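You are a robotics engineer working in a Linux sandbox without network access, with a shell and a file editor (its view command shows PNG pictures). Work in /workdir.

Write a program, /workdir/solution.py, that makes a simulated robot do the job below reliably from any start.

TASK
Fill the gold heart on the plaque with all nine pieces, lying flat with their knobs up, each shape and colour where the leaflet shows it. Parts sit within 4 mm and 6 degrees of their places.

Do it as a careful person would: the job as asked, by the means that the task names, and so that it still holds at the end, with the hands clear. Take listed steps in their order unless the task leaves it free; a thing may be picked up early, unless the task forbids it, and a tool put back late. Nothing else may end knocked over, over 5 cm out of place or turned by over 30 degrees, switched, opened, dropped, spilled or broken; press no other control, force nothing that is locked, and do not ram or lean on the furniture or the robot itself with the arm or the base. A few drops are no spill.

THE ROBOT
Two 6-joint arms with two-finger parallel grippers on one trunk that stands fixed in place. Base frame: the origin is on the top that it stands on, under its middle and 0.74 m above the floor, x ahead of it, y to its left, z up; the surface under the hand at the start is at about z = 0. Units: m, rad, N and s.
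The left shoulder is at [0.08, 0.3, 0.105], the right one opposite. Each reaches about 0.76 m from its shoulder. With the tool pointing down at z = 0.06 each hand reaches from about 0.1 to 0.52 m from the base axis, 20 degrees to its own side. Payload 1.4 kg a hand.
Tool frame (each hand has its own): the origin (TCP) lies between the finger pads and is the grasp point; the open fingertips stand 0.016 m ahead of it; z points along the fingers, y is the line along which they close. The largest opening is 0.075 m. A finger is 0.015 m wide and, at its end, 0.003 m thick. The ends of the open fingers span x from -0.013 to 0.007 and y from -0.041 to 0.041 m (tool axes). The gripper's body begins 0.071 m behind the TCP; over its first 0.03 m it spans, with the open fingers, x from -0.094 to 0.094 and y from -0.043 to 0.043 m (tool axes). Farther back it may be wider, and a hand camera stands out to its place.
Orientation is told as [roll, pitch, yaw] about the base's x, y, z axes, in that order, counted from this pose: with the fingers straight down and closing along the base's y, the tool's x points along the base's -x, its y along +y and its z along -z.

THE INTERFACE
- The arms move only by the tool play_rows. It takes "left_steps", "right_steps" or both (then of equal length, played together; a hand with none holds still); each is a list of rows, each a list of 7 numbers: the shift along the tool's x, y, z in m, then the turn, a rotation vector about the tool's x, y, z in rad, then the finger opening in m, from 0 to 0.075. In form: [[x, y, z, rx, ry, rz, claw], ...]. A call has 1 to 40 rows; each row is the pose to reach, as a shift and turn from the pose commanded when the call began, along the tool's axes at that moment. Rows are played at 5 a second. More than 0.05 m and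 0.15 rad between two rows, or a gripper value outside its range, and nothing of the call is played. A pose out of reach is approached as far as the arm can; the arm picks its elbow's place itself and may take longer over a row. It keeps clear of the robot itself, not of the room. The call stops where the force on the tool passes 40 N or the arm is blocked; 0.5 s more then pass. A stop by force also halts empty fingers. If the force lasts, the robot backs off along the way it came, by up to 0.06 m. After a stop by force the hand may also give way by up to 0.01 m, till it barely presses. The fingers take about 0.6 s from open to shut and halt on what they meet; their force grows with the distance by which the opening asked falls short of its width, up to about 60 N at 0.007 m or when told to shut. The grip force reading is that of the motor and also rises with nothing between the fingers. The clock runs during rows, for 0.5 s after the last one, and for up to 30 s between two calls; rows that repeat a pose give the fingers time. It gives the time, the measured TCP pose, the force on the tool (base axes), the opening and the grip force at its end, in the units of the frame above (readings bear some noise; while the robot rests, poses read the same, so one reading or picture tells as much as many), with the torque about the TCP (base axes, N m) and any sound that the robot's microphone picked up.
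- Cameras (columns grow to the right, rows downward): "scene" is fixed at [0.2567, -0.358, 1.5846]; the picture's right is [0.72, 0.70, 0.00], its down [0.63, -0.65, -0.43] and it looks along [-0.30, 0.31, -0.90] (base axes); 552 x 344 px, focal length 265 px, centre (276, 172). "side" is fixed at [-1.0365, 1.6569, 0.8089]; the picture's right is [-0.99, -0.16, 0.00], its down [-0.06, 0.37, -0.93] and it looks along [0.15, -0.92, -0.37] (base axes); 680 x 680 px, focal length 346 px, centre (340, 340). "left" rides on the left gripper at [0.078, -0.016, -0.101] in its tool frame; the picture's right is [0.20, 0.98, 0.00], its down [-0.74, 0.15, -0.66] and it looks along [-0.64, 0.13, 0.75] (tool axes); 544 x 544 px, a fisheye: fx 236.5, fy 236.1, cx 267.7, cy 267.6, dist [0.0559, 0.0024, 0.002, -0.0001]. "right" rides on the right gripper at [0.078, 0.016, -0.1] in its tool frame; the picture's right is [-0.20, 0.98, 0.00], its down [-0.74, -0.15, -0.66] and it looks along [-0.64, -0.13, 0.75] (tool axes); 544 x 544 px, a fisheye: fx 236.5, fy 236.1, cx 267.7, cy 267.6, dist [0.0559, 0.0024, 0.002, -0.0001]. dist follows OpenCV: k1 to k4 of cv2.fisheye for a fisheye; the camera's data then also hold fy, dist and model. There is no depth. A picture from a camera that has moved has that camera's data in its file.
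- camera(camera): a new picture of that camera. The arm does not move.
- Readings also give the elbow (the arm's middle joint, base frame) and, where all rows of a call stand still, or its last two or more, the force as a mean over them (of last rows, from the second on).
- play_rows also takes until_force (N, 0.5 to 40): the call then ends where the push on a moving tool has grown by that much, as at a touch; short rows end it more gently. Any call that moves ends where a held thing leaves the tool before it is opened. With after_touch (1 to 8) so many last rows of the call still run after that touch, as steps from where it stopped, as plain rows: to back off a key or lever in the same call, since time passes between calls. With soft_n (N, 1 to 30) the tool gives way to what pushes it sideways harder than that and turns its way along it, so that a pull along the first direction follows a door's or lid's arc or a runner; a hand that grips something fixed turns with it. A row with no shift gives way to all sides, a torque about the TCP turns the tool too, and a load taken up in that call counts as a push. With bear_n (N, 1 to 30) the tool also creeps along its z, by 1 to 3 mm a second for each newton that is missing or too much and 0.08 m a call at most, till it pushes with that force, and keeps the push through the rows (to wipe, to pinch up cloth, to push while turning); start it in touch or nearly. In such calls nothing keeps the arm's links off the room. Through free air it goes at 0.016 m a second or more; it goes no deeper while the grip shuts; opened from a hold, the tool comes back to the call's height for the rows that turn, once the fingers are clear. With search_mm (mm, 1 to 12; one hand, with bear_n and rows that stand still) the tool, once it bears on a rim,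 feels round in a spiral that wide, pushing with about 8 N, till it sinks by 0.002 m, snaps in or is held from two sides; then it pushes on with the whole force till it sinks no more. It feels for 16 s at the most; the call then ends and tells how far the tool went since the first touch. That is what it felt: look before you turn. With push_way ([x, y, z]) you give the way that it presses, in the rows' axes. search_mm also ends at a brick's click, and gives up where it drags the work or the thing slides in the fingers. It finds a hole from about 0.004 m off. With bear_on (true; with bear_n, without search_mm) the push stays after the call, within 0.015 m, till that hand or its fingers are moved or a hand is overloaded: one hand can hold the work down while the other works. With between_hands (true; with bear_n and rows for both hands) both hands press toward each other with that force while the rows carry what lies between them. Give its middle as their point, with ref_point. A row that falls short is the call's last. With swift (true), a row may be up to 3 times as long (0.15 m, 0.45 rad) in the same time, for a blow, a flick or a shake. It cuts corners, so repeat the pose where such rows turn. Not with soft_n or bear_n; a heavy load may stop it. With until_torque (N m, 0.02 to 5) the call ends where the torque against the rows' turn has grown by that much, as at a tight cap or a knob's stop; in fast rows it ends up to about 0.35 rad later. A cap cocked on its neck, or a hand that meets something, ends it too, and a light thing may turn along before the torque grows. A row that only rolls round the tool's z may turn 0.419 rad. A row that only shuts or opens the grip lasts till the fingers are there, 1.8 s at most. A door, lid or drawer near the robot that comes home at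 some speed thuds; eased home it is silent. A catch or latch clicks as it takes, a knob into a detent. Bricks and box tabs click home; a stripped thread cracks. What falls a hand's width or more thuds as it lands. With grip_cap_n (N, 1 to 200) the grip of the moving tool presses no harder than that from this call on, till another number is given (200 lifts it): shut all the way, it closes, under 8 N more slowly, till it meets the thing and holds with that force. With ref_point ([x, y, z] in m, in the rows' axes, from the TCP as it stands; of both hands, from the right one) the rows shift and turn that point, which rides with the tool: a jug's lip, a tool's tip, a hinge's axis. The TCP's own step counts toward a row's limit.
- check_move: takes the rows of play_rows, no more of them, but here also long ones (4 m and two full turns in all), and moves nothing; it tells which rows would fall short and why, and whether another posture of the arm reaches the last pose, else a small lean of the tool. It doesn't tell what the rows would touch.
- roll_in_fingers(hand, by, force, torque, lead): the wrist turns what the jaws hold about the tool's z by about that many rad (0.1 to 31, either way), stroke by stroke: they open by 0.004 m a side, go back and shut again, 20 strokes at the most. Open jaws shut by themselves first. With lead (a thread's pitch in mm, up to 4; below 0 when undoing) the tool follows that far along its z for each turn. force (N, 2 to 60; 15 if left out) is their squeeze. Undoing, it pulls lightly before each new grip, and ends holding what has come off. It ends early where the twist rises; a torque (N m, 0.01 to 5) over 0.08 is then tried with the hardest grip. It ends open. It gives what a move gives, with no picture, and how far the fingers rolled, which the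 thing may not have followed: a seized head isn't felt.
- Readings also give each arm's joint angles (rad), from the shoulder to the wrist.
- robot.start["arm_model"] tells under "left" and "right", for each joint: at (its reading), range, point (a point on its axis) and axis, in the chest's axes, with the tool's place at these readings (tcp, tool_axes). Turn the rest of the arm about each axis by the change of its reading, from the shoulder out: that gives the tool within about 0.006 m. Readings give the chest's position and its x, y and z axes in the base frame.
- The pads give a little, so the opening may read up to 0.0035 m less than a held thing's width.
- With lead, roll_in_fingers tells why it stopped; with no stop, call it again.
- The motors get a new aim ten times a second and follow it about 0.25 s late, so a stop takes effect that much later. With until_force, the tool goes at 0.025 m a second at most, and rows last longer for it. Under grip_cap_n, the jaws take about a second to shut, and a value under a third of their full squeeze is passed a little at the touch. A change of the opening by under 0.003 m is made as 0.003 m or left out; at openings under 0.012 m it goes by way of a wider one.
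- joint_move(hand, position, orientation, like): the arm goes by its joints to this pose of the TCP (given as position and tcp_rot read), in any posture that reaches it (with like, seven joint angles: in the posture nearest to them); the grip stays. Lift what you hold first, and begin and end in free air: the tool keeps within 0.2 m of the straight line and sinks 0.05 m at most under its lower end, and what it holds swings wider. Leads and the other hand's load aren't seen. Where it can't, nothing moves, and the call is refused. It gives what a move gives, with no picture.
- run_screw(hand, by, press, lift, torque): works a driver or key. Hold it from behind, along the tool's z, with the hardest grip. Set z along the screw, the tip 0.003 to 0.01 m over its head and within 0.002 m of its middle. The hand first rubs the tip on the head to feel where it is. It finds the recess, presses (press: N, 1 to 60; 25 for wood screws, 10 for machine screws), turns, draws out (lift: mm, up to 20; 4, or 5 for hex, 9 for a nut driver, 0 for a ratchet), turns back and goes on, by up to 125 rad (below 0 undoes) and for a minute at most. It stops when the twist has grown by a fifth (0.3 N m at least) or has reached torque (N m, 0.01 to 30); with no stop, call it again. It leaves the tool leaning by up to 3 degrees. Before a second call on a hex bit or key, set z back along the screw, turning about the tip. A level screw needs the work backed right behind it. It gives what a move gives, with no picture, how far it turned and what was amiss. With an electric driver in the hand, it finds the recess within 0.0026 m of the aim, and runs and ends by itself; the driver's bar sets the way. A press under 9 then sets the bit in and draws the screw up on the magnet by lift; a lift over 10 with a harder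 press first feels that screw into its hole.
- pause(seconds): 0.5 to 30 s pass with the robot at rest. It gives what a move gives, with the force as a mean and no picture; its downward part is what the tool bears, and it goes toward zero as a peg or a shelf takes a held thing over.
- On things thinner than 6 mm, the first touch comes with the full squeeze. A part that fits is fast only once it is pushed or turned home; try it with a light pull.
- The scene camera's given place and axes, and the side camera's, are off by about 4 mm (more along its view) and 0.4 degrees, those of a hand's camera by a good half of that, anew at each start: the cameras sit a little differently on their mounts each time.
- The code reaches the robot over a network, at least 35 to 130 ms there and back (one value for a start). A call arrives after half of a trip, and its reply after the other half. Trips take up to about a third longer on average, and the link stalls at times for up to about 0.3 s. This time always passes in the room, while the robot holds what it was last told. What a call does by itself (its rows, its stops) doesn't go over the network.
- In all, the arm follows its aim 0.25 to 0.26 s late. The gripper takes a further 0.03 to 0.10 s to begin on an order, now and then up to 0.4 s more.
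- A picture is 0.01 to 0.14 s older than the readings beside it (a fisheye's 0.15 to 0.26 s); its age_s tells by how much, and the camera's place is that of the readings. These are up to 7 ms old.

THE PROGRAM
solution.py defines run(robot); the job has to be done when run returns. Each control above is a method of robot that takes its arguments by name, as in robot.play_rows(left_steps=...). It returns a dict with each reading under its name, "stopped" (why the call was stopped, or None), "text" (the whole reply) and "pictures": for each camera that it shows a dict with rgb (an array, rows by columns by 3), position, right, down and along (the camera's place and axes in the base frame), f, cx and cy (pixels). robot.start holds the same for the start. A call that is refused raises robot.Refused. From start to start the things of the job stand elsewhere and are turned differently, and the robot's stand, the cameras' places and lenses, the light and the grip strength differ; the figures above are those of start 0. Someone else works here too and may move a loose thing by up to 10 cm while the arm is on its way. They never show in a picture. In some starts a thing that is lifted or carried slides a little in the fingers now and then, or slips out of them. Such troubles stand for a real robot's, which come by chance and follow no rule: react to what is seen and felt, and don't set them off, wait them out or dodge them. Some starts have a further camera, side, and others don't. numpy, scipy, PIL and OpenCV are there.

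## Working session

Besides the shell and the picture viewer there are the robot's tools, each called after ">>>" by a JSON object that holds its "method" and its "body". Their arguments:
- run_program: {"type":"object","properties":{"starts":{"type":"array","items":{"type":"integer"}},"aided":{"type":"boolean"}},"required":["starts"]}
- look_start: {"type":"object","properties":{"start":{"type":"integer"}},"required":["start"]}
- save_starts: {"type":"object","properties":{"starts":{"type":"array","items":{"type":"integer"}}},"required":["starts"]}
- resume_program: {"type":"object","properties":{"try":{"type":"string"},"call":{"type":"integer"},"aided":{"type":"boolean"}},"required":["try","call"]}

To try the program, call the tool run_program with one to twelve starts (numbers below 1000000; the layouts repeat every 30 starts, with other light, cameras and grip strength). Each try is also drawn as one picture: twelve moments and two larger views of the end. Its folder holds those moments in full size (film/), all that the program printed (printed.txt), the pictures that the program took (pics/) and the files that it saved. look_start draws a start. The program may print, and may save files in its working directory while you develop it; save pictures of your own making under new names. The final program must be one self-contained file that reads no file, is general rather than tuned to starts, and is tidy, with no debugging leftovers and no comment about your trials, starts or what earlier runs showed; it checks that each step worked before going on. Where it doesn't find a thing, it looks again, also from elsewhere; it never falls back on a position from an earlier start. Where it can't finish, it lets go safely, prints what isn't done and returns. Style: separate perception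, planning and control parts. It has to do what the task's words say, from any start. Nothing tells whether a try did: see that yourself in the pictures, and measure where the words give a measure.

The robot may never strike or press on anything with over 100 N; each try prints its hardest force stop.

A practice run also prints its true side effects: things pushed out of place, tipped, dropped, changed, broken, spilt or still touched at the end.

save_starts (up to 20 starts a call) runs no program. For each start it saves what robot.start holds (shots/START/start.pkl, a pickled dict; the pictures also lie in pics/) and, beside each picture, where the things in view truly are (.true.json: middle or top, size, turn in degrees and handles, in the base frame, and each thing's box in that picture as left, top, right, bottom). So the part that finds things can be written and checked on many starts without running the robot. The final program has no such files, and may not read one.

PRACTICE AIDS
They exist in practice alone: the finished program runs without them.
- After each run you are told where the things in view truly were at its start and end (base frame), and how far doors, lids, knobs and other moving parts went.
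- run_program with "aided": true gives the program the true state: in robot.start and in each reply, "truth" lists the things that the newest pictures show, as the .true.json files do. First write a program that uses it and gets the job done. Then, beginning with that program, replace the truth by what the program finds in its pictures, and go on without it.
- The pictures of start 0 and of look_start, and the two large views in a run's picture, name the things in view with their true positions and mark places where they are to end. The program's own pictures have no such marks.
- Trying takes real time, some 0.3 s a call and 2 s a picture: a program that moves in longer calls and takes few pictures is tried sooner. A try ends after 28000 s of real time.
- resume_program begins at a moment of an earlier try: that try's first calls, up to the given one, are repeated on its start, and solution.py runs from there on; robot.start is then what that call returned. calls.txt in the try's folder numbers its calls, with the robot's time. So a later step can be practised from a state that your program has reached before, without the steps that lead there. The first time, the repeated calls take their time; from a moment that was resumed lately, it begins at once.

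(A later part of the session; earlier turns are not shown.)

View /workdir/runs/018_start25/film.png

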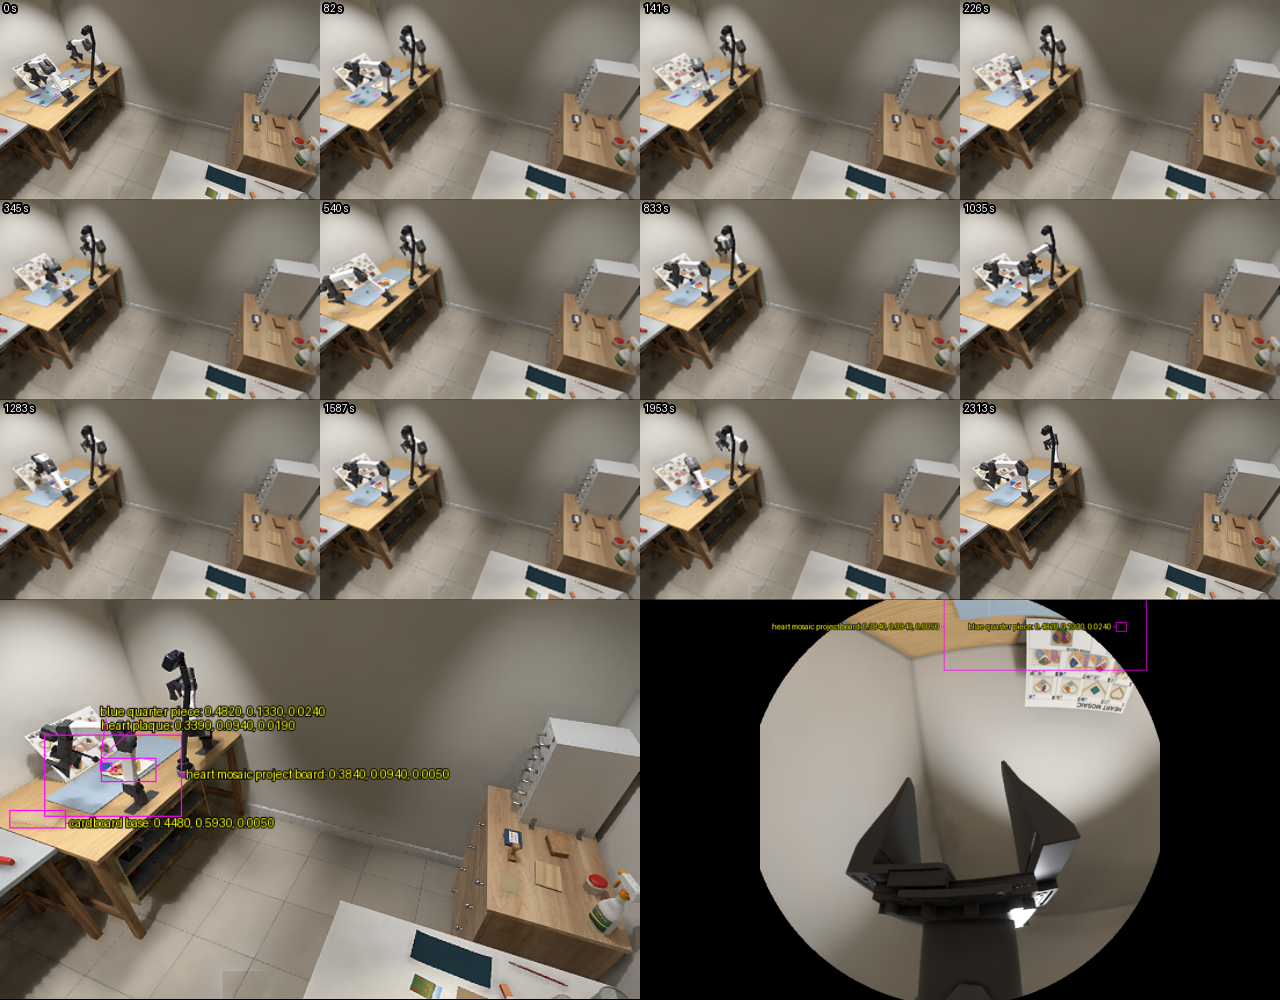

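```bash
cd /workdir; ls; wc -l src/*.py; cat build.sh; cat src/p1_geometry.py
```

```text
__pycache__
an.py
an2.pkl
an2.py
an3.py
an4.py
armdev.py
base.py
body.py
build.sh
cal1.pkl
cal1.py
cal1_14.pkl
cal1_24.pkl
cal1_28.pkl
cal2.py
cal3.py
cdata.pkl
cdata.py
chk.py
col.py
core.py
ed.py
fin.py
fing.pkl
fing.py
fing2.py
held0.pkl
held1.pkl
kin.py
layouts.pkl
mont.py
pics
plot.py
q.pkl
q.py
q.txt
q2.py
rect.py
resume.py
runs
rv.py
selfb.pkl
shots
solution.py
solution_v5_dev.py
src
src_v1
src_v2
src_v3
src_v4
src_v5
start0
t_held.py
t_per.py
t_plan.py
t_tilt.py
v
vis0.py
  118 src/dev.py
  346 src/p1_geometry.py
  459 src/p2_perception.py
  235 src/p3_planning.py
  175 src/p4_control.py
  372 src/p5_task.py
   19 src/x_drop.py
   25 src/x_self.py
 1749 total
#!/bin/bash
cd /workdir
cat src/p1_geometry.py src/p2_perception.py src/p3_planning.py src/p4_control.py src/p5_task.py > core.py
if [ "$1" = final ]; then cp core.py solution.py; else cat core.py src/dev.py $1 > solution.py; fi
python3 -m py_compile solution.py && wc -l solution.py
"""Fills the gold heart on the plaque with its nine pieces.

The hand cameras find the plaque and the pieces by colour and fit their outlines. A planner picks
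an arm and a grasp on the knob, with a stop on the mat where one hand can't do the whole move. Each
piece is lined up over its place by sight, lowered, nudged into its corner and checked.
Poses are 4 x 4 matrices; units are m and rad.
"""
from collections import namedtuple
from contextlib import suppress
from copy import copy
from itertools import product

import cv2
import numpy as np
from scipy.optimize import least_squares
from scipy.spatial.transform import Rotation

# ======================================================================================
# Geometry
# ======================================================================================

X, Y, Z = np.eye(3)
TOOL_DOWN = np.diag([-1.0, 1.0, -1.0, 1.0])


def norm(vectors):
    return np.linalg.norm(vectors, axis=-1)


def pose(rotation, position):
    result = np.eye(4)
    result[:3, :3], result[:3, 3] = rotation, position
    return result


def shift(x, y, z):
    """A translation, or an array of them."""
    offset = np.stack(np.broadcast_arrays(x, y, z), -1)
    result = np.tile(np.eye(4), offset.shape[:-1] + (1, 1))
    result[..., :3, 3] = offset
    return result


def turn(axis, angle):
    """A rotation about axis 0, 1 or 2, or an array of them."""
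    result = np.tile(np.eye(4), np.shape(angle) + (1, 1))
    i, j = (axis + 1) % 3, (axis + 2) % 3
    result[..., i, i] = result[..., j, j] = np.cos(angle)
    result[..., j, i], result[..., i, j] = np.sin(angle), -np.sin(angle)
    return result


def planar(x, y, z, yaw):
    return shift(x, y, z) @ turn(2, yaw)


def inv(transform):
    return np.linalg.inv(transform)


def apply(transform, points):
    return points @ np.swapaxes(transform[..., :3, :3], -1, -2) + transform[..., None, :3, 3]


def twist(vector):
    return pose(Rotation.from_rotvec(vector[3:]).as_matrix(), vector[:3])


def untwist(transform):
    return np.r_[transform[:3, 3], Rotation.from_matrix(transform[:3, :3]).as_rotvec()]


def yaw_of(transform):
    t = transform
    return np.arctan2(t[..., 1, 0] - t[..., 0, 1], t[..., 0, 0] + t[..., 1, 1])


def tilt_of(transform):
    return np.arccos(np.clip(transform[..., 2, 2], -1, 1))


def levelled(transform, z):
    return planar(transform[0, 3], transform[1, 3], z, yaw_of(transform))


def at_height(points, z):
    return np.c_[points, np.full(len(points), z)]


def line(start, end, step):
    """Points along a side of a counter-clockwise outline, with their outward normals."""
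    start, span = np.asarray(start), np.subtract(end, start)
    t = np.linspace(0, 1, int(norm(span) / step) + 2)[:, None]
    return start + t * span, np.tile(np.array([span[1], -span[0]]) / norm(span), (len(t), 1))


def arc(centre, radius, start, end, step):
    t = np.linspace(start, end, int(radius * (end - start) / step) + 2)
    normals = np.c_[np.cos(t), np.sin(t)]
    return centre + radius * normals, normals


def joined(parts):
    return tuple(np.concatenate(column) for column in zip(*parts))


def cornerless(sides):
    return joined([(points[1:-1], normals[1:-1]) for points, normals in sides])


# ======================================================================================
# Models of the things
# ======================================================================================

LOBE = 0.048                    # radius of the heart's lobes
UNIT = LOBE / np.sqrt(2)        # grid on which the leaflet's corners lie
HEART_TIP = np.array([0.0, -0.075])
RIM_INNER, RIM_OUTER = 0.0005, 0.0116
PLAQUE_HALF, PLAQUE_THICKNESS = 0.105, 0.013
RIM = 0.007                     # height of the rim
PLATE, BEVEL = 0.008, 0.001     # thickness of a piece, and how much of it is bevelled below
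INSET = 0.0003                  # play round each piece
KNOB_RADIUS, KNOB_TOP = 0.006, 0.024
MAT_TOP, MAT_HALF = 0.009, np.array([0.17, 0.38])
FLOOR = MAT_TOP + PLAQUE_THICKNESS
LEAFLET_GAP, LEAFLET_LEAN = 0.012, 0.5

# Each colour from glare to shade, as log ratios (red / green, blue / green) with the mat taken as grey.
COLOURS = {name: np.reshape(ends, (2, 2)) for name, ends in {
    'mat': (0.01, -0.01, -0.01, 0.01), 'white': (0.07, -0.09, 0.15, -0.20), 'wood': (0.20, -0.28, 0.28, -0.40),
    'gold': (0.15, -0.68, 0.30, -0.80), 'yellow': (0.08, -0.82, 0.30, -1.04), 'orange': (0.48, -0.67, 0.65, -0.74),
    'red': (1.04, 0.00, 0.93, -0.10), 'pink': (0.38, 0.09, 0.55, 0.09), 'purple': (0.42, 0.53, 0.36, 0.47),
    'blue': (-0.28, 0.43, -0.22, 0.34), 'teal': (-0.65, -0.03, -0.53, -0.04), 'green': (-0.43, -0.58, -0.37, -0.60),
}.items()}

# Cross-sections of a finger in the tool frame: z, front x, back x, and y of its inner and outer face.
FINGER = np.array([
    (0.0158, 0.006, -0.0051, 0.0, 0.0027), (0.002, 0.006, -0.0177, 0.0, 0.0051),
    (-0.011, 0.006, -0.0294, 0.0009, 0.0075), (-0.030, 0.006, -0.047, 0.002, 0.0154),
    (-0.052, 0.006, -0.062, 0.0034, 0.0249), (-0.064, 0.006, -0.075, 0.0034, 0.026),
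])
OPEN = 0.075

Edges = namedtuple('Edges', 'points normals drop colour')
# A frame on a corner with x pointing out of it, and how far it has to draw back for each mm of play at its sides.
Corner = namedtuple('Corner', 'frame mitre')


def level_edges(outline, z, drop, colour):
    """The upper edges of walls that are `drop` high."""
    points, normals = outline
    return Edges(at_height(points, z), at_height(normals, 0), np.full(len(points), drop),
                 np.tile(COLOURS[colour], (len(points), 1, 1)))


KNOB_EDGES = level_edges(arc(0, KNOB_RADIUS, 0.2, 2 * np.pi, 0.0015), KNOB_TOP - BEVEL, KNOB_TOP - BEVEL - PLATE, 'wood')
KNOB = np.concatenate([at_height(KNOB_EDGES.points[::2, :2], z) for z in (PLATE, KNOB_TOP)])


def heart_sides(offset, step):
    radius = LOBE + offset
    centre = HEART_TIP + (UNIT, 3 * UNIT)
    tip = HEART_TIP - (0, offset * np.sqrt(2))
    flank = centre + radius * np.array([1, -1]) / np.sqrt(2)
    cusp = np.arccos(-UNIT / radius)
    return [line(tip, flank, step), arc(centre, radius, -np.pi / 4, cusp, step),
            arc(centre * (-1, 1), radius, np.pi - cusp, 1.25 * np.pi, step), line(flank * (-1, 1), tip, step)]


class Plaque:
    """Its frame lies on the floor of the heart, with y from the tip toward the lobes."""

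    name, colour, symmetry = 'plaque', 'gold', 1

    def __init__(self):
        corners = PLAQUE_HALF * np.array([(-1, -1), (1, -1), (1, 1), (-1, 1)])
        square = cornerless([line(a, b, 0.006) for a, b in zip(corners, np.roll(corners, -1, 0))])
        inner, normals = cornerless(heart_sides(RIM_INNER, 0.003))
        self.edges = Edges(*joined([
            level_edges((inner, -normals), RIM, RIM, 'gold'),
            level_edges(cornerless(heart_sides(RIM_OUTER, 0.003)), RIM, RIM, 'gold'),
            level_edges(square, 0, PLAQUE_THICKNESS, 'white')]))
        self.inside, around = (cornerless(heart_sides(o, 0.004))[0] for o in (0.006, 0.02))
        self.outside = np.r_[around, cornerless(heart_sides(-0.012, 0.008))[0]]
        self.radius = norm(self.outside).max()

    @staticmethod
    def depth(points):
        """How far points lie inside the rim; too much near the cusp between the lobes."""
        folded = np.stack([np.abs(points[..., 0]), points[..., 1]], -1) - HEART_TIP - (UNIT, 3 * UNIT)
        from_flank = (folded[..., 0] - folded[..., 1]) / np.sqrt(2)
        return LOBE + RIM_INNER - np.where(folded.sum(-1) > 0, norm(folded), from_flank)


class Piece:
    """Its frame lies under the knob on the bottom face, parallel to the plaque's when in place.

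    Its corner `first` points into a nook that is there before it, and is aimed `push` beyond that nook.
    """

    def __init__(self, name, corners=None, sector=None, symmetry=1, first=0, push=0.004):
        self.name, self.colour, self.symmetry, self.push = name, name.split()[0], symmetry, push
        sides = self._sides(corners, sector)
        sides = sides[first:] + sides[:first]
        ring = np.concatenate([points for points, _ in sides])
        following = np.roll(ring, -1, 0)
        cross = ring[:, 0] * following[:, 1] - ring[:, 1] * following[:, 0]
        centroid = (ring + following).T @ cross / (3 * cross.sum())
        self.area, self.slot = cross.sum() / 2, shift(*centroid, 0)
        points, normals = cornerless(sides)
        points = points - centroid - INSET * normals
        self.edges = level_edges((points, normals), PLATE, PLATE - BEVEL, self.colour)
        self.inside, self.outside = points - 0.003 * normals, points + 0.004 * normals
        self.normals, self.offsets = normals, (points * normals).sum(1)
        self.corners = [self._corner(a, b, centroid) for a, b in zip(sides[-1:] + sides, sides)]
        self.outline = np.r_[points, [corner.frame[:2, 3] for corner in self.corners]]
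        self.radius = norm(self.outline).max()
        self.body = np.r_[at_height(self.outline, 0), at_height(self.outline, PLATE)]

    @staticmethod
    def _sides(corners, sector, step=0.002):
        if corners:
            corners = HEART_TIP + UNIT * np.array(corners)
            return [line(a, b, step) for a, b in zip(corners, np.roll(corners, -1, 0))]
        centre = HEART_TIP + UNIT * np.array(sector[0])
        bow = arc(centre, LOBE, *np.radians(sector[1:]), step)
        return [line(centre, bow[0][0], step), bow, line(bow[0][-1], centre, step)]

    @staticmethod
    def _corner(before, after, origin):
        mitre = np.linalg.solve([before[1][-1], after[1][0]], [1, 1])
        return Corner(planar(*(after[0][0] - origin - INSET * mitre), 0, np.arctan2(mitre[1], mitre[0])), norm(mitre))

    def distance(self, points):
        """How far points of the piece's plane lie outside its outline."""
        return (points[..., :2] @ self.normals.T - self.offsets).max(-1)


PLAQUE = Plaque()
# The leaflet's design in the leaflet's order. Pushed hard, the triangle would wedge its neighbours apart.
PIECES = [
    Piece('teal square', corners=[(0, 0), (1, 1), (0, 2), (-1, 1)], symmetry=4),
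    Piece('orange long piece', corners=[(1, 1), (2, 2), (0, 4), (0, 2)]),
    Piece('purple slanted piece', corners=[(0, 2), (0, 4), (-1, 3), (-1, 1)], symmetry=2),
    Piece('yellow triangle', corners=[(-1, 1), (-1, 3), (-2, 2)], push=0.001),
    Piece('pink quarter', sector=((-1, 3), 135, 225), first=2, push=0.0025),
    Piece('red quarter', sector=((-1, 3), 45, 135), push=0.003),
    Piece('blue quarter', sector=((1, 3), -45, 45), first=1),
    Piece('pink wedge', sector=((1, 3), 90, 135), first=2),
    Piece('green wedge', sector=((1, 3), 45, 90)),
]


def finger_corners(opening, side):
    """The four corners of each cross-section of the finger on the side +1 or -1, in the tool frame."""
    z, front, back = FINGER[:, :3].T
    inner, outer = side * (opening / 2 + FINGER[:, 3:].T)
    return np.stack([np.c_[x, y, z] for x, y in ((front, inner), (front, outer), (back, outer), (back, inner))], 1)


def hand_points(opening):
    """Points on the fingers' lower parts and on the hand's body, in the tool frame."""
    corners = np.concatenate([finger_corners(opening, side)[:4] for side in (-1, 1)])
    backs = (corners[:, 1] + corners[:, 2]) / 2
    slants = np.concatenate([np.linspace(c[0, 2], c[2, 2], 7) for c in (corners[:4], corners[4:])])
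    body = [(x, y, z) for x, z in ((-0.094, -0.071), (0.094, -0.085), (-0.094, -0.13), (0.1, -0.13))
            for y in (-0.045, 0, 0.045)]
    return np.r_[corners.reshape(-1, 3), backs, slants, body]


def in_place(piece, placed):
    """Whether a piece, posed in the plaque's frame, lies flat in its place."""
    error = inv(piece.slot) @ turned_like(piece, placed, piece.slot)
    flat = apply(error, piece.body)[:, 2].max() < PLATE + RIM / 2
    return flat and norm(error[:2, 3]) < 0.0037 and abs(yaw_of(error)) < 0.09


def turned_like(piece, placed, model):
    """Of the poses that look the same for this piece, the one nearest to the model."""
    period = 2 * np.pi / piece.symmetry
    return placed @ turn(2, period * np.round(yaw_of(inv(placed) @ model) / period))


class Scene:
    """What is known of the things on the table."""

    def __init__(self):
        self.mat = None         # its middle
        self.plaque = None
        self.loose = {}         # piece: pose in the base frame
        self.seated = {}        # piece: pose in the plaque's frame
        self.last_seen = {}     # piece that is neither: pose in the base frame

    def forget(self, piece):
        if piece in self.seated:
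            self.last_seen[piece] = self.plaque @ self.seated.pop(piece)
        elif piece in self.loose:
            self.last_seen[piece] = self.loose.pop(piece)

    def others(self, piece):
        """The poses of the other pieces in the base frame."""
        poses = {**self.loose, **{other: self.plaque @ placed for other, placed in self.seated.items()}}
        return {other: placed for other, placed in poses.items() if other is not piece}

    def clear_walls(self, piece, placed):
        """For each edge point of a piece posed in the plaque's frame, whether its wall is clear of rim and neighbours."""
        before = apply(placed, piece.edges.points + 0.003 * piece.edges.normals - PLATE * Z)
        depth = PLAQUE.depth(before)
        blocked = (depth < 0.003) & (depth > -RIM_OUTER - 0.003)
        for other, theirs in self.seated.items():
            if other is not piece:
                blocked |= other.distance(apply(inv(theirs), before)) < 0.003
        return ~blocked | (before[:, 2] > RIM - BEVEL)

    def leaflet_gap(self, points):
        """The leaflet leans back from just behind the mat."""
        if self.mat is None:
            return np.ones(points.shape[:-1])
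        ahead = self.mat[0] + MAT_HALF[0] + LEAFLET_GAP - points[..., 0]
        gap = ahead * np.cos(LEAFLET_LEAN) + points[..., 2] * np.sin(LEAFLET_LEAN)
        return np.maximum(gap, np.abs(points[..., 1] - self.mat[1]) - 0.3)

    def plaque_gap(self, points):
        local = apply(inv(self.plaque), points)
        return np.maximum(np.abs(local[..., :2]).max(-1) - PLAQUE_HALF, local[..., 2] - RIM)

    def clearance(self, points, piece):
        """For each set of points, how near it comes to the plaque and to the knobs of the other pieces."""
        gap = self.plaque_gap(points).min(-1) + 0.004
        for placed in self.others(piece).values():
            if norm(points[..., 0, :2] - placed[:2, 3]).min() < 0.16:
                local = apply(inv(placed), points)
                knob = np.maximum(np.hypot(local[..., 0], local[..., 1]) - KNOB_RADIUS, local[..., 2] - KNOB_TOP)
                gap = np.minimum(gap, knob.min(-1))
        return gap

    def free_spots(self, piece):
        """Places on the mat where the piece can lie, turned any way."""
        axes = [np.linspace(-half + 0.035, half - 0.035, int(half / 0.014)) for half in MAT_HALF]
        spots = at_height(self.mat + np.stack(np.meshgrid(*axes), -1).reshape(-1, 2), MAT_TOP)
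        gap = np.minimum(self.plaque_gap(spots), self.leaflet_gap(spots))
        for other, placed in self.others(piece).items():
            gap = np.minimum(gap, other.distance(apply(inv(placed), spots)))
        return spots[gap > piece.radius + 0.012]
```

```bash
cd /workdir; cat src/p5_task.py
```

```text
# ======================================================================================
# The job
# ======================================================================================

HOVER = 0.006           # above the pieces in the heart, for the last lining up
PRESS = 0.003           # how far below the floor the arm aims in seating a piece
FAR_LOOK, NEAR_LOOK = 0.235, 0.195
MOVES_PER_PIECE = 14


class Setback(Exception):
    """A step did not work; the job goes on from what is seen next."""


def note(*words):
    """Progress report."""


class Job:
    def __init__(self, robot):
        self.scene = Scene()
        self.arms = {side: Arm(robot, side, self.scene) for side in ('left', 'right')}
        self.parked = set()
        self.tried = {piece: [] for piece in PIECES}        # grasps so far: side and tool pose

    # ---- Looking around

    def park(self, arm):
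        if arm.side not in self.parked:
            arm.travel(overview(arm, 0.3))
            self.parked.add(arm.side)

    def use(self, side):
        """The arm of that side, with the other one out of its way."""
        self.park(self.arms['right' if side == 'left' else 'left'])
        self.parked.discard(side)
        return self.arms[side]

    def look_at(self, arm, target, heading, distance):
        tool = viewpoint(arm, self.scene, target, distance, heading)
        if tool is None:
            return None
        self.use(arm.side)
        arm.travel(tool)
        return arm.shoot()

    def nearest_arms(self, target):
        return sorted(self.arms.values(), key=lambda arm: norm(target[:2] - arm.kinematics.base))

    def survey(self):
        """Calibrates the arms and their cameras, and finds the mat, the plaque and the pieces."""
        scene, shots, sightings = self.scene, [], []

        def sight(arm, shot):
            shots.append((arm, shot))
            view = arm.view(shot)
            plaque = update_plaque(scene, view)
            if plaque is not None:
                sightings.append((arm.side, shot.joints, inv(view.tool) @ plaque))

        for arm in self.arms.values():
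            taken = []
            for outward in (-0.75, -0.25, 0.3):
                arm.travel(overview(arm, outward))
                taken.append(arm.shoot())
            self.parked.add(arm.side)
            offsets = [offset for offset in (find_fingers(arm.view(shot)) for shot in taken) if offset is not None]
            if offsets:
                arm.mount = shift(*-np.median(offsets, 0)) @ arm.mount
            for shot in taken:
                sight(arm, shot)
        scene.mat = find_mat([arm.view(shot) for arm, shot in shots])
        if scene.plaque is None:
            self.search(PLAQUE)
        for arm in self.arms.values():
            for heading in (-1.0, 0.0, 1.0):
                shot = self.look_at(arm, scene.plaque[:3, 3], heading, FAR_LOOK)
                if shot:
                    sight(arm, shot)
        if sightings:
            calibrate(self.arms, sightings)
        views = [arm.view(shot) for arm, shot in shots]
        scene.mat = find_mat(views)
        if scene.mat is None:
            raise Setback('the mat was not found')
        best = {}
        for view in views:
            update_plaque(scene, view)
            for piece in PIECES:
                fit = find_piece(view, scene, piece)
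                merit = fit and fit.quality + 0.3 * fit.seen - norm(fit.pose[:3, 3] - view.camera[:3, 3])
                if fit and merit > best.get(piece, -1):
                    best[piece], scene.loose[piece] = merit, at_rest(fit.pose)

    def search(self, thing):
        """Looks over the whole table, starting where the thing was last, till it is found."""
        scene = self.scene
        last = scene.plaque if thing is PLAQUE else scene.last_seen.get(thing)
        last = np.r_[(0.35, 0) if last is None else last[:2, 3], MAT_TOP]
        targets = [np.array([x, y, MAT_TOP]) for x in (0.2, 0.33, 0.46) for y in np.arange(-0.45, 0.56, 0.2)]
        for number, target in enumerate([last] * 3 + sorted(targets, key=lambda target: norm(target - last))):
            shots = ((arm, self.look_at(arm, target, (0.0, 0.9, -0.9)[number % 3], FAR_LOOK))
                     for arm in self.nearest_arms(target))
            view = next((arm.view(shot) for arm, shot in shots if shot), None)
            if view:
                plaque = update_plaque(scene, view)
                update_loose(scene, view, PIECES)
                if thing in scene.loose or thing is PLAQUE and plaque is not None:
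                    return
        raise Setback(f'the {thing.name} was not found')

    def inspect(self):
        """Looks at the heart from both sides, and from more where a piece doesn't show flat in its place."""
        scene, views, fits = self.scene, [], {}
        arms = sorted(self.arms.values(), key=lambda arm: arm.side in self.parked)
        for arm, offset in product(arms, ((0, 0.09), (0, -0.09), (-0.07, 0), (0.06, 0))):
            outward = scene.plaque[:2, 3] - arm.kinematics.base
            target = scene.plaque[:3, 3] + turn(2, np.arctan2(outward[1], outward[0]))[:3, :2] @ offset
            shot = self.look_at(arm, target, 0.0, NEAR_LOOK)
            view = shot and arm.view(shot)
            plaque = view and update_plaque(scene, view)
            if plaque is not None:
                views.append(view.relative_to(plaque))
            if plaque is not None and len(views) > 1:
                fits = {piece: measure_in_heart(views[-3:], scene, piece) for piece in scene.seated}
                for piece, fit in fits.items():
                    note('      flat', piece.name, fit.quality, fit.seen, untwist(inv(piece.slot) @ fit.pose) * 1e3, apply(fit.pose, piece.body)[:, 2].max() * 1e3 - 8)
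                fits = {piece: fit for piece, fit in fits.items() if fit.quality > 0.7 and fit.seen > 0.4}
                if sum(in_place(piece, fit.pose) for piece, fit in fits.items()) == len(scene.seated):
                    break
        for piece in list(scene.seated):
            if piece in fits and in_place(piece, fits[piece].pose):
                scene.seated[piece] = levelled(fits[piece].pose, 0)
            else:
                note('NOT CONFIRMED', piece.name)
                scene.forget(piece)

    # ---- Taking a piece

    def pick(self, arm, piece, grasp):
        """Takes the piece by its knob and lifts it."""
        scene = self.scene
        planned = scene.loose[piece]
        arm.travel(raised(planned @ grasp, max(CARRY_HEIGHT - planned[2, 3] - 0.01, 0.03)))
        view = arm.view()
        update_loose(scene, view, [other for other in PIECES if other is not piece])
        fit = find_piece(view, scene, piece, planned)
        if not fit:
            scene.forget(piece)
            raise Setback(f'the {piece.name} is not where it was')
        placed = scene.loose[piece] = turned_like(piece, at_rest(fit.pose), planned)
        change = untwist(inv(planned) @ placed)
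        note('pick change', change * 1e3, fit.quality, fit.seen)
        if norm(change[:3]) > 0.02 or norm(change[3:]) > 0.25 or np.isinf(pose_costs(arm, scene, piece, placed, grasp[None])):
            raise Setback(f'the {piece.name} needs another grasp')
        arm.opening = PICK_OPENING
        aim = grasp
        for height in (0.026, 0.006, 0.006, 0.006):
            arm.glide([placed @ shift(0, 0, height) @ aim, placed @ aim], 0.005, free=False)
            aimed = placed @ aim
            view = arm.view()
            fit = refit(view, scene, piece, placed, CLOSELY, (8, 5, 3, 2))
            if fit.quality < 0.55 or fit.seen < 0.2:
                note(fit.quality, fit.seen)
                scene.forget(piece)
                raise Setback(f'the {piece.name} is not under the hand')
            placed = scene.loose[piece] = at_rest(fit.pose)
            miss = apply(inv(placed @ grasp) @ view.tool, PAD[None])[0] - PAD
            note('grasp miss', miss * 1e3, fit.quality, fit.seen)
            if abs(miss[0]) < 0.0025 and abs(miss[1]) < 0.0035 and abs(miss[2]) < 0.003:
                break
            aim = aim @ shift(*-0.6 * np.clip(apply(inv(aimed) @ view.tool, PAD[None])[0] - PAD, -0.005, 0.005))
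        arm.set_fingers(0.0)
        scene.forget(piece)
        arm.piece = piece
        arm.grip = arm.first_grip = inv(view.tool) @ placed
        if not arm.holds_knob():
            raise Setback(f'the fingers did not shut on the knob of the {piece.name}')
        arm.glide([raised(arm.tool(), max(CARRY_HEIGHT - placed[2, 3], 0.03))], 0.012)
        self.see_held(arm, arm.view(), gain=0.0)

    def see_held(self, arm, view, gain=0.15, pixels=0.0):
        """Checks the grip. Takes a new one, and says so, if that fits better by `gain` and lies `pixels` away."""
        piece = arm.piece
        if not arm.holds_knob():
            raise Setback(f'the {piece.name} has slipped out')
        kept = refine([view], piece, view.tool @ arm.grip, (1e-6,) * 6, (2,))
        fit = kept.quality + gain < 1 and find_held(view, piece, turned_like(piece, arm.first_grip, arm.grip))
        note('      held', kept.quality, kept.seen, fit and fit.quality, fit and untwist(inv(view.tool @ arm.grip) @ fit.pose) * 1e3, fit and outline_shift(view, arm.piece, kept.pose, fit.pose))
        if fit and fit.quality > kept.quality + gain and outline_shift(view, piece, kept.pose, fit.pose) >= pixels:
            arm.grip = inv(view.tool) @ fit.pose
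            return True
        return False

    # ---- Putting a piece down

    def let_go(self, arm):
        arm.set_fingers(RELEASE_OPENING)
        arm.piece = None
        arm.dip(0.02, 4)

    def put_down(self, arm, spot):
        """Lays the held piece on the mat."""
        piece = arm.piece
        arm.travel(raised(spot, CARRY_HEIGHT - MAT_TOP) @ inv(arm.grip))
        self.see_held(arm, arm.view())
        arm.glide([raised(spot, height) @ inv(arm.grip) for height in (0.02, -PRESS)], 0.005, free=False)
        self.let_go(arm)
        self.scene.loose[piece] = spot

    def plaque_below(self, arm, view):
        """The plaque's pose, or None, in a view past the held piece."""
        return update_plaque(self.scene, view.hiding(apply(arm.carried(), body) for body in (arm.piece.body, KNOB)))

    def bring_over_heart(self, arm, corner):
        """Carries the piece to above its place, following the plaque if that has moved."""
        scene, piece, height = self.scene, arm.piece, CARRY_HEIGHT
        for _ in range(5):
            grips = arm.grip @ same_looks(piece)
            costs = seating_costs(arm, scene, piece, inv(grips), corner)
            if np.isinf(costs.min()):
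                break
            arm.grip = grips[costs.argmin()]
            over = scene.plaque @ piece.slot @ tipped(corner, 0, height - FLOOR, ENTRY_TILT)
            arm.travel(over @ inv(arm.grip))
            view = arm.view()
            self.see_held(arm, view)
            before, plaque = scene.plaque, self.plaque_below(arm, view)
            if plaque is not None and np.abs(plaque - before)[:2, 3].max() < 0.015:
                return plaque @ piece.slot
            height = CARRY_HEIGHT + (0.05 if plaque is None else 0)
        raise Setback(f'the {piece.name} could not be brought over its place')

    def line_up(self, arm, corner, entry):
        """Brings the piece to where a dip of the shoulder takes it to the entry pose; gives its place as seen."""
        def ready(tolerance):
            above = (inv(slot) @ arm.carried() @ corner.frame)[2, 3] - (entry @ corner.frame)[2, 3]
            miss = untwist(inv(slot @ entry @ corner.frame) @ arm.carried(arm.shoulder_arc(arm.joints, -above)) @ corner.frame)
            note('   crossing', miss * 1e3, 'above', above * 1e3)
            return above > HOVER / 2 and norm(miss[:2]) < tolerance and norm(miss[3:]) < 0.04

        for _ in range(5):
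            view = arm.view()
            slid = self.see_held(arm, view, pixels=2.0)
            before, plaque = self.scene.plaque, self.plaque_below(arm, view)
            if slid or plaque is None or np.abs(plaque - before)[:2, 3].max() > 0.015:
                return None
            slot = plaque @ arm.piece.slot
            if ready(0.0016):
                break
            for _ in range(4):
                goal = arm.shoulder_arc(arm.joints_for(slot @ entry @ inv(arm.grip)), HOVER)
                if arm.kinematics.slack(goal) < 0 or np.abs(goal - arm.joints).max() > 0.3:
                    return None
                arm.settle(goal)
                if ready(0.0012):
                    break
        return slot

    def seat(self, arm, corner, play, push):
        """Lowers the piece with one corner first, pushes that into its nook and lays the rest down behind it."""
        def height():
            return (inv(slot) @ arm.carried() @ corner.frame)[2, 3]

        piece, back = arm.piece, -corner.mitre * play
        slot = self.bring_over_heart(arm, corner)
        entry = tipped(corner, back, RIM, ENTRY_TILT)
        arm.glide([slot @ raised(entry, up) @ inv(arm.grip) for up in (0.022, HOVER + 0.002)], 0.006)
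        slot = self.line_up(arm, corner, entry)
        if slot is None:
            return False
        def tell(what):
            note(what, untwist(inv(slot @ corner.frame) @ arm.carried() @ corner.frame) * 1e3)
        aim = RIM / 2
        for rows in (6, 3, 3):
            arm.dip(aim - height(), rows)
            tell('dipped')
            if height() < RIM - 0.002:
                break
            aim -= height() - RIM / 2
        else:
            return False
        arm.glide([slot @ tipped(corner, push, RIM / 2, ENTRY_TILT) @ inv(arm.grip)], 0.002, free=False)
        tell('pushed')
        room_for_others = piece.push if len(self.scene.seated) < len(PIECES) - 1 else 0
        stages = [tipped(corner, push, RIM / 4, ENTRY_TILT / 2), tipped(corner, push, 0, 0),
                  tipped(piece.corners[0], room_for_others, -PRESS, 0)]
        arm.glide([slot @ stage @ inv(arm.grip) for stage in stages], 0.004, free=False)
        tell('levelled')
        plaque = self.plaque_below(arm, arm.view())
        placed = inv(slot if plaque is None else plaque @ piece.slot) @ arm.carried()
        note('down', untwist(placed) * 1e3, apply(placed, piece.body)[:, 2].max() * 1e3 - 8)
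        return arm.holds_knob() and apply(placed, piece.body)[:, 2].max() < PLATE + RIM - 0.002

    def insert(self, arm):
        """Seats the held piece, leading with its other corners too if it needs more room; lets go and checks it."""
        scene, piece = self.scene, arm.piece
        first = piece.corners[0]
        for number, corner in enumerate([first, first] + piece.corners[1:] + [first]):
            if corner is first or np.isfinite(seating_costs(arm, scene, piece, inv(arm.grip)[None], corner)):
                if self.seat(arm, corner, ENTRY_PLAY * (1.3 if number else 1), piece.push + (0.0024 if number else 0)):
                    break
                note('NOT SEATED', number)
                arm.dip(0.016, 3)
        else:
            raise Setback(f'the {piece.name} does not go in')
        self.let_go(arm)
        scene.seated[piece] = piece.slot
        self.inspect()

    # ---- The whole

    def advance(self, piece):
        """One move of a piece toward its place."""
        scene = self.scene
        if piece not in scene.loose:
            self.search(piece)
        plan = plan_transfer(self.arms, scene, piece, self.tried[piece])
        if plan is None:
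            scene.forget(piece)
            raise Setback(f'no hand can take the {piece.name}')
        note('=====', piece.name, plan.side, 'spot', None if plan.spot is None else plan.spot[:2, 3] * 1e3, 'cost', plan.cost)
        self.tried[piece].append((plan.side, scene.loose[piece] @ plan.grasp))
        arm = self.use(plan.side)
        self.pick(arm, piece, plan.grasp)
        if plan.spot is None:
            self.insert(arm)
        else:
            self.put_down(arm, plan.spot)

    def free_hand(self, arm):
        """After a setback, lays down what the hand still holds and takes the fingers clear."""
        with suppress(Halted):
            arm.make_room()
        if arm.piece:
            self.scene.last_seen[arm.piece] = arm.carried()
            spot = nearest_rest(arm, self.scene) if arm.holds_knob() else None
            with suppress(Setback, Halted):
                if spot is not None:
                    self.put_down(arm, spot)
        with suppress(Halted):
            if arm.piece and arm.holds_knob():
                arm.dip(MAT_TOP - arm.carried()[2, 3], 12)
        with suppress(Halted):
            if arm.piece:
                self.let_go(arm)

    def attempt(self, step, *arguments):
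        try:
            step(*arguments)
        except (Setback, Halted) as trouble:
            note('SETBACK', trouble)
            for arm in self.arms.values():
                self.free_hand(arm)

    def run(self):
        scene = self.scene
        for _ in range(3):
            if scene.mat is None or scene.plaque is None:
                self.attempt(self.survey)
        moves_left = dict.fromkeys(PIECES, MOVES_PER_PIECE if scene.mat is not None and scene.plaque is not None else 0)
        while piece := next((piece for piece in PIECES if piece not in scene.seated and moves_left[piece]), None):
            moves_left[piece] -= 1
            self.attempt(self.advance, piece)
        for arm in self.arms.values():
            self.attempt(self.park, arm)
        missing = [piece.name for piece in PIECES if piece not in scene.seated]
        print('Not in place: ' + ', '.join(missing) if missing else 'All nine pieces lie in the heart.')


def run(robot):
    Job(robot).run()
```

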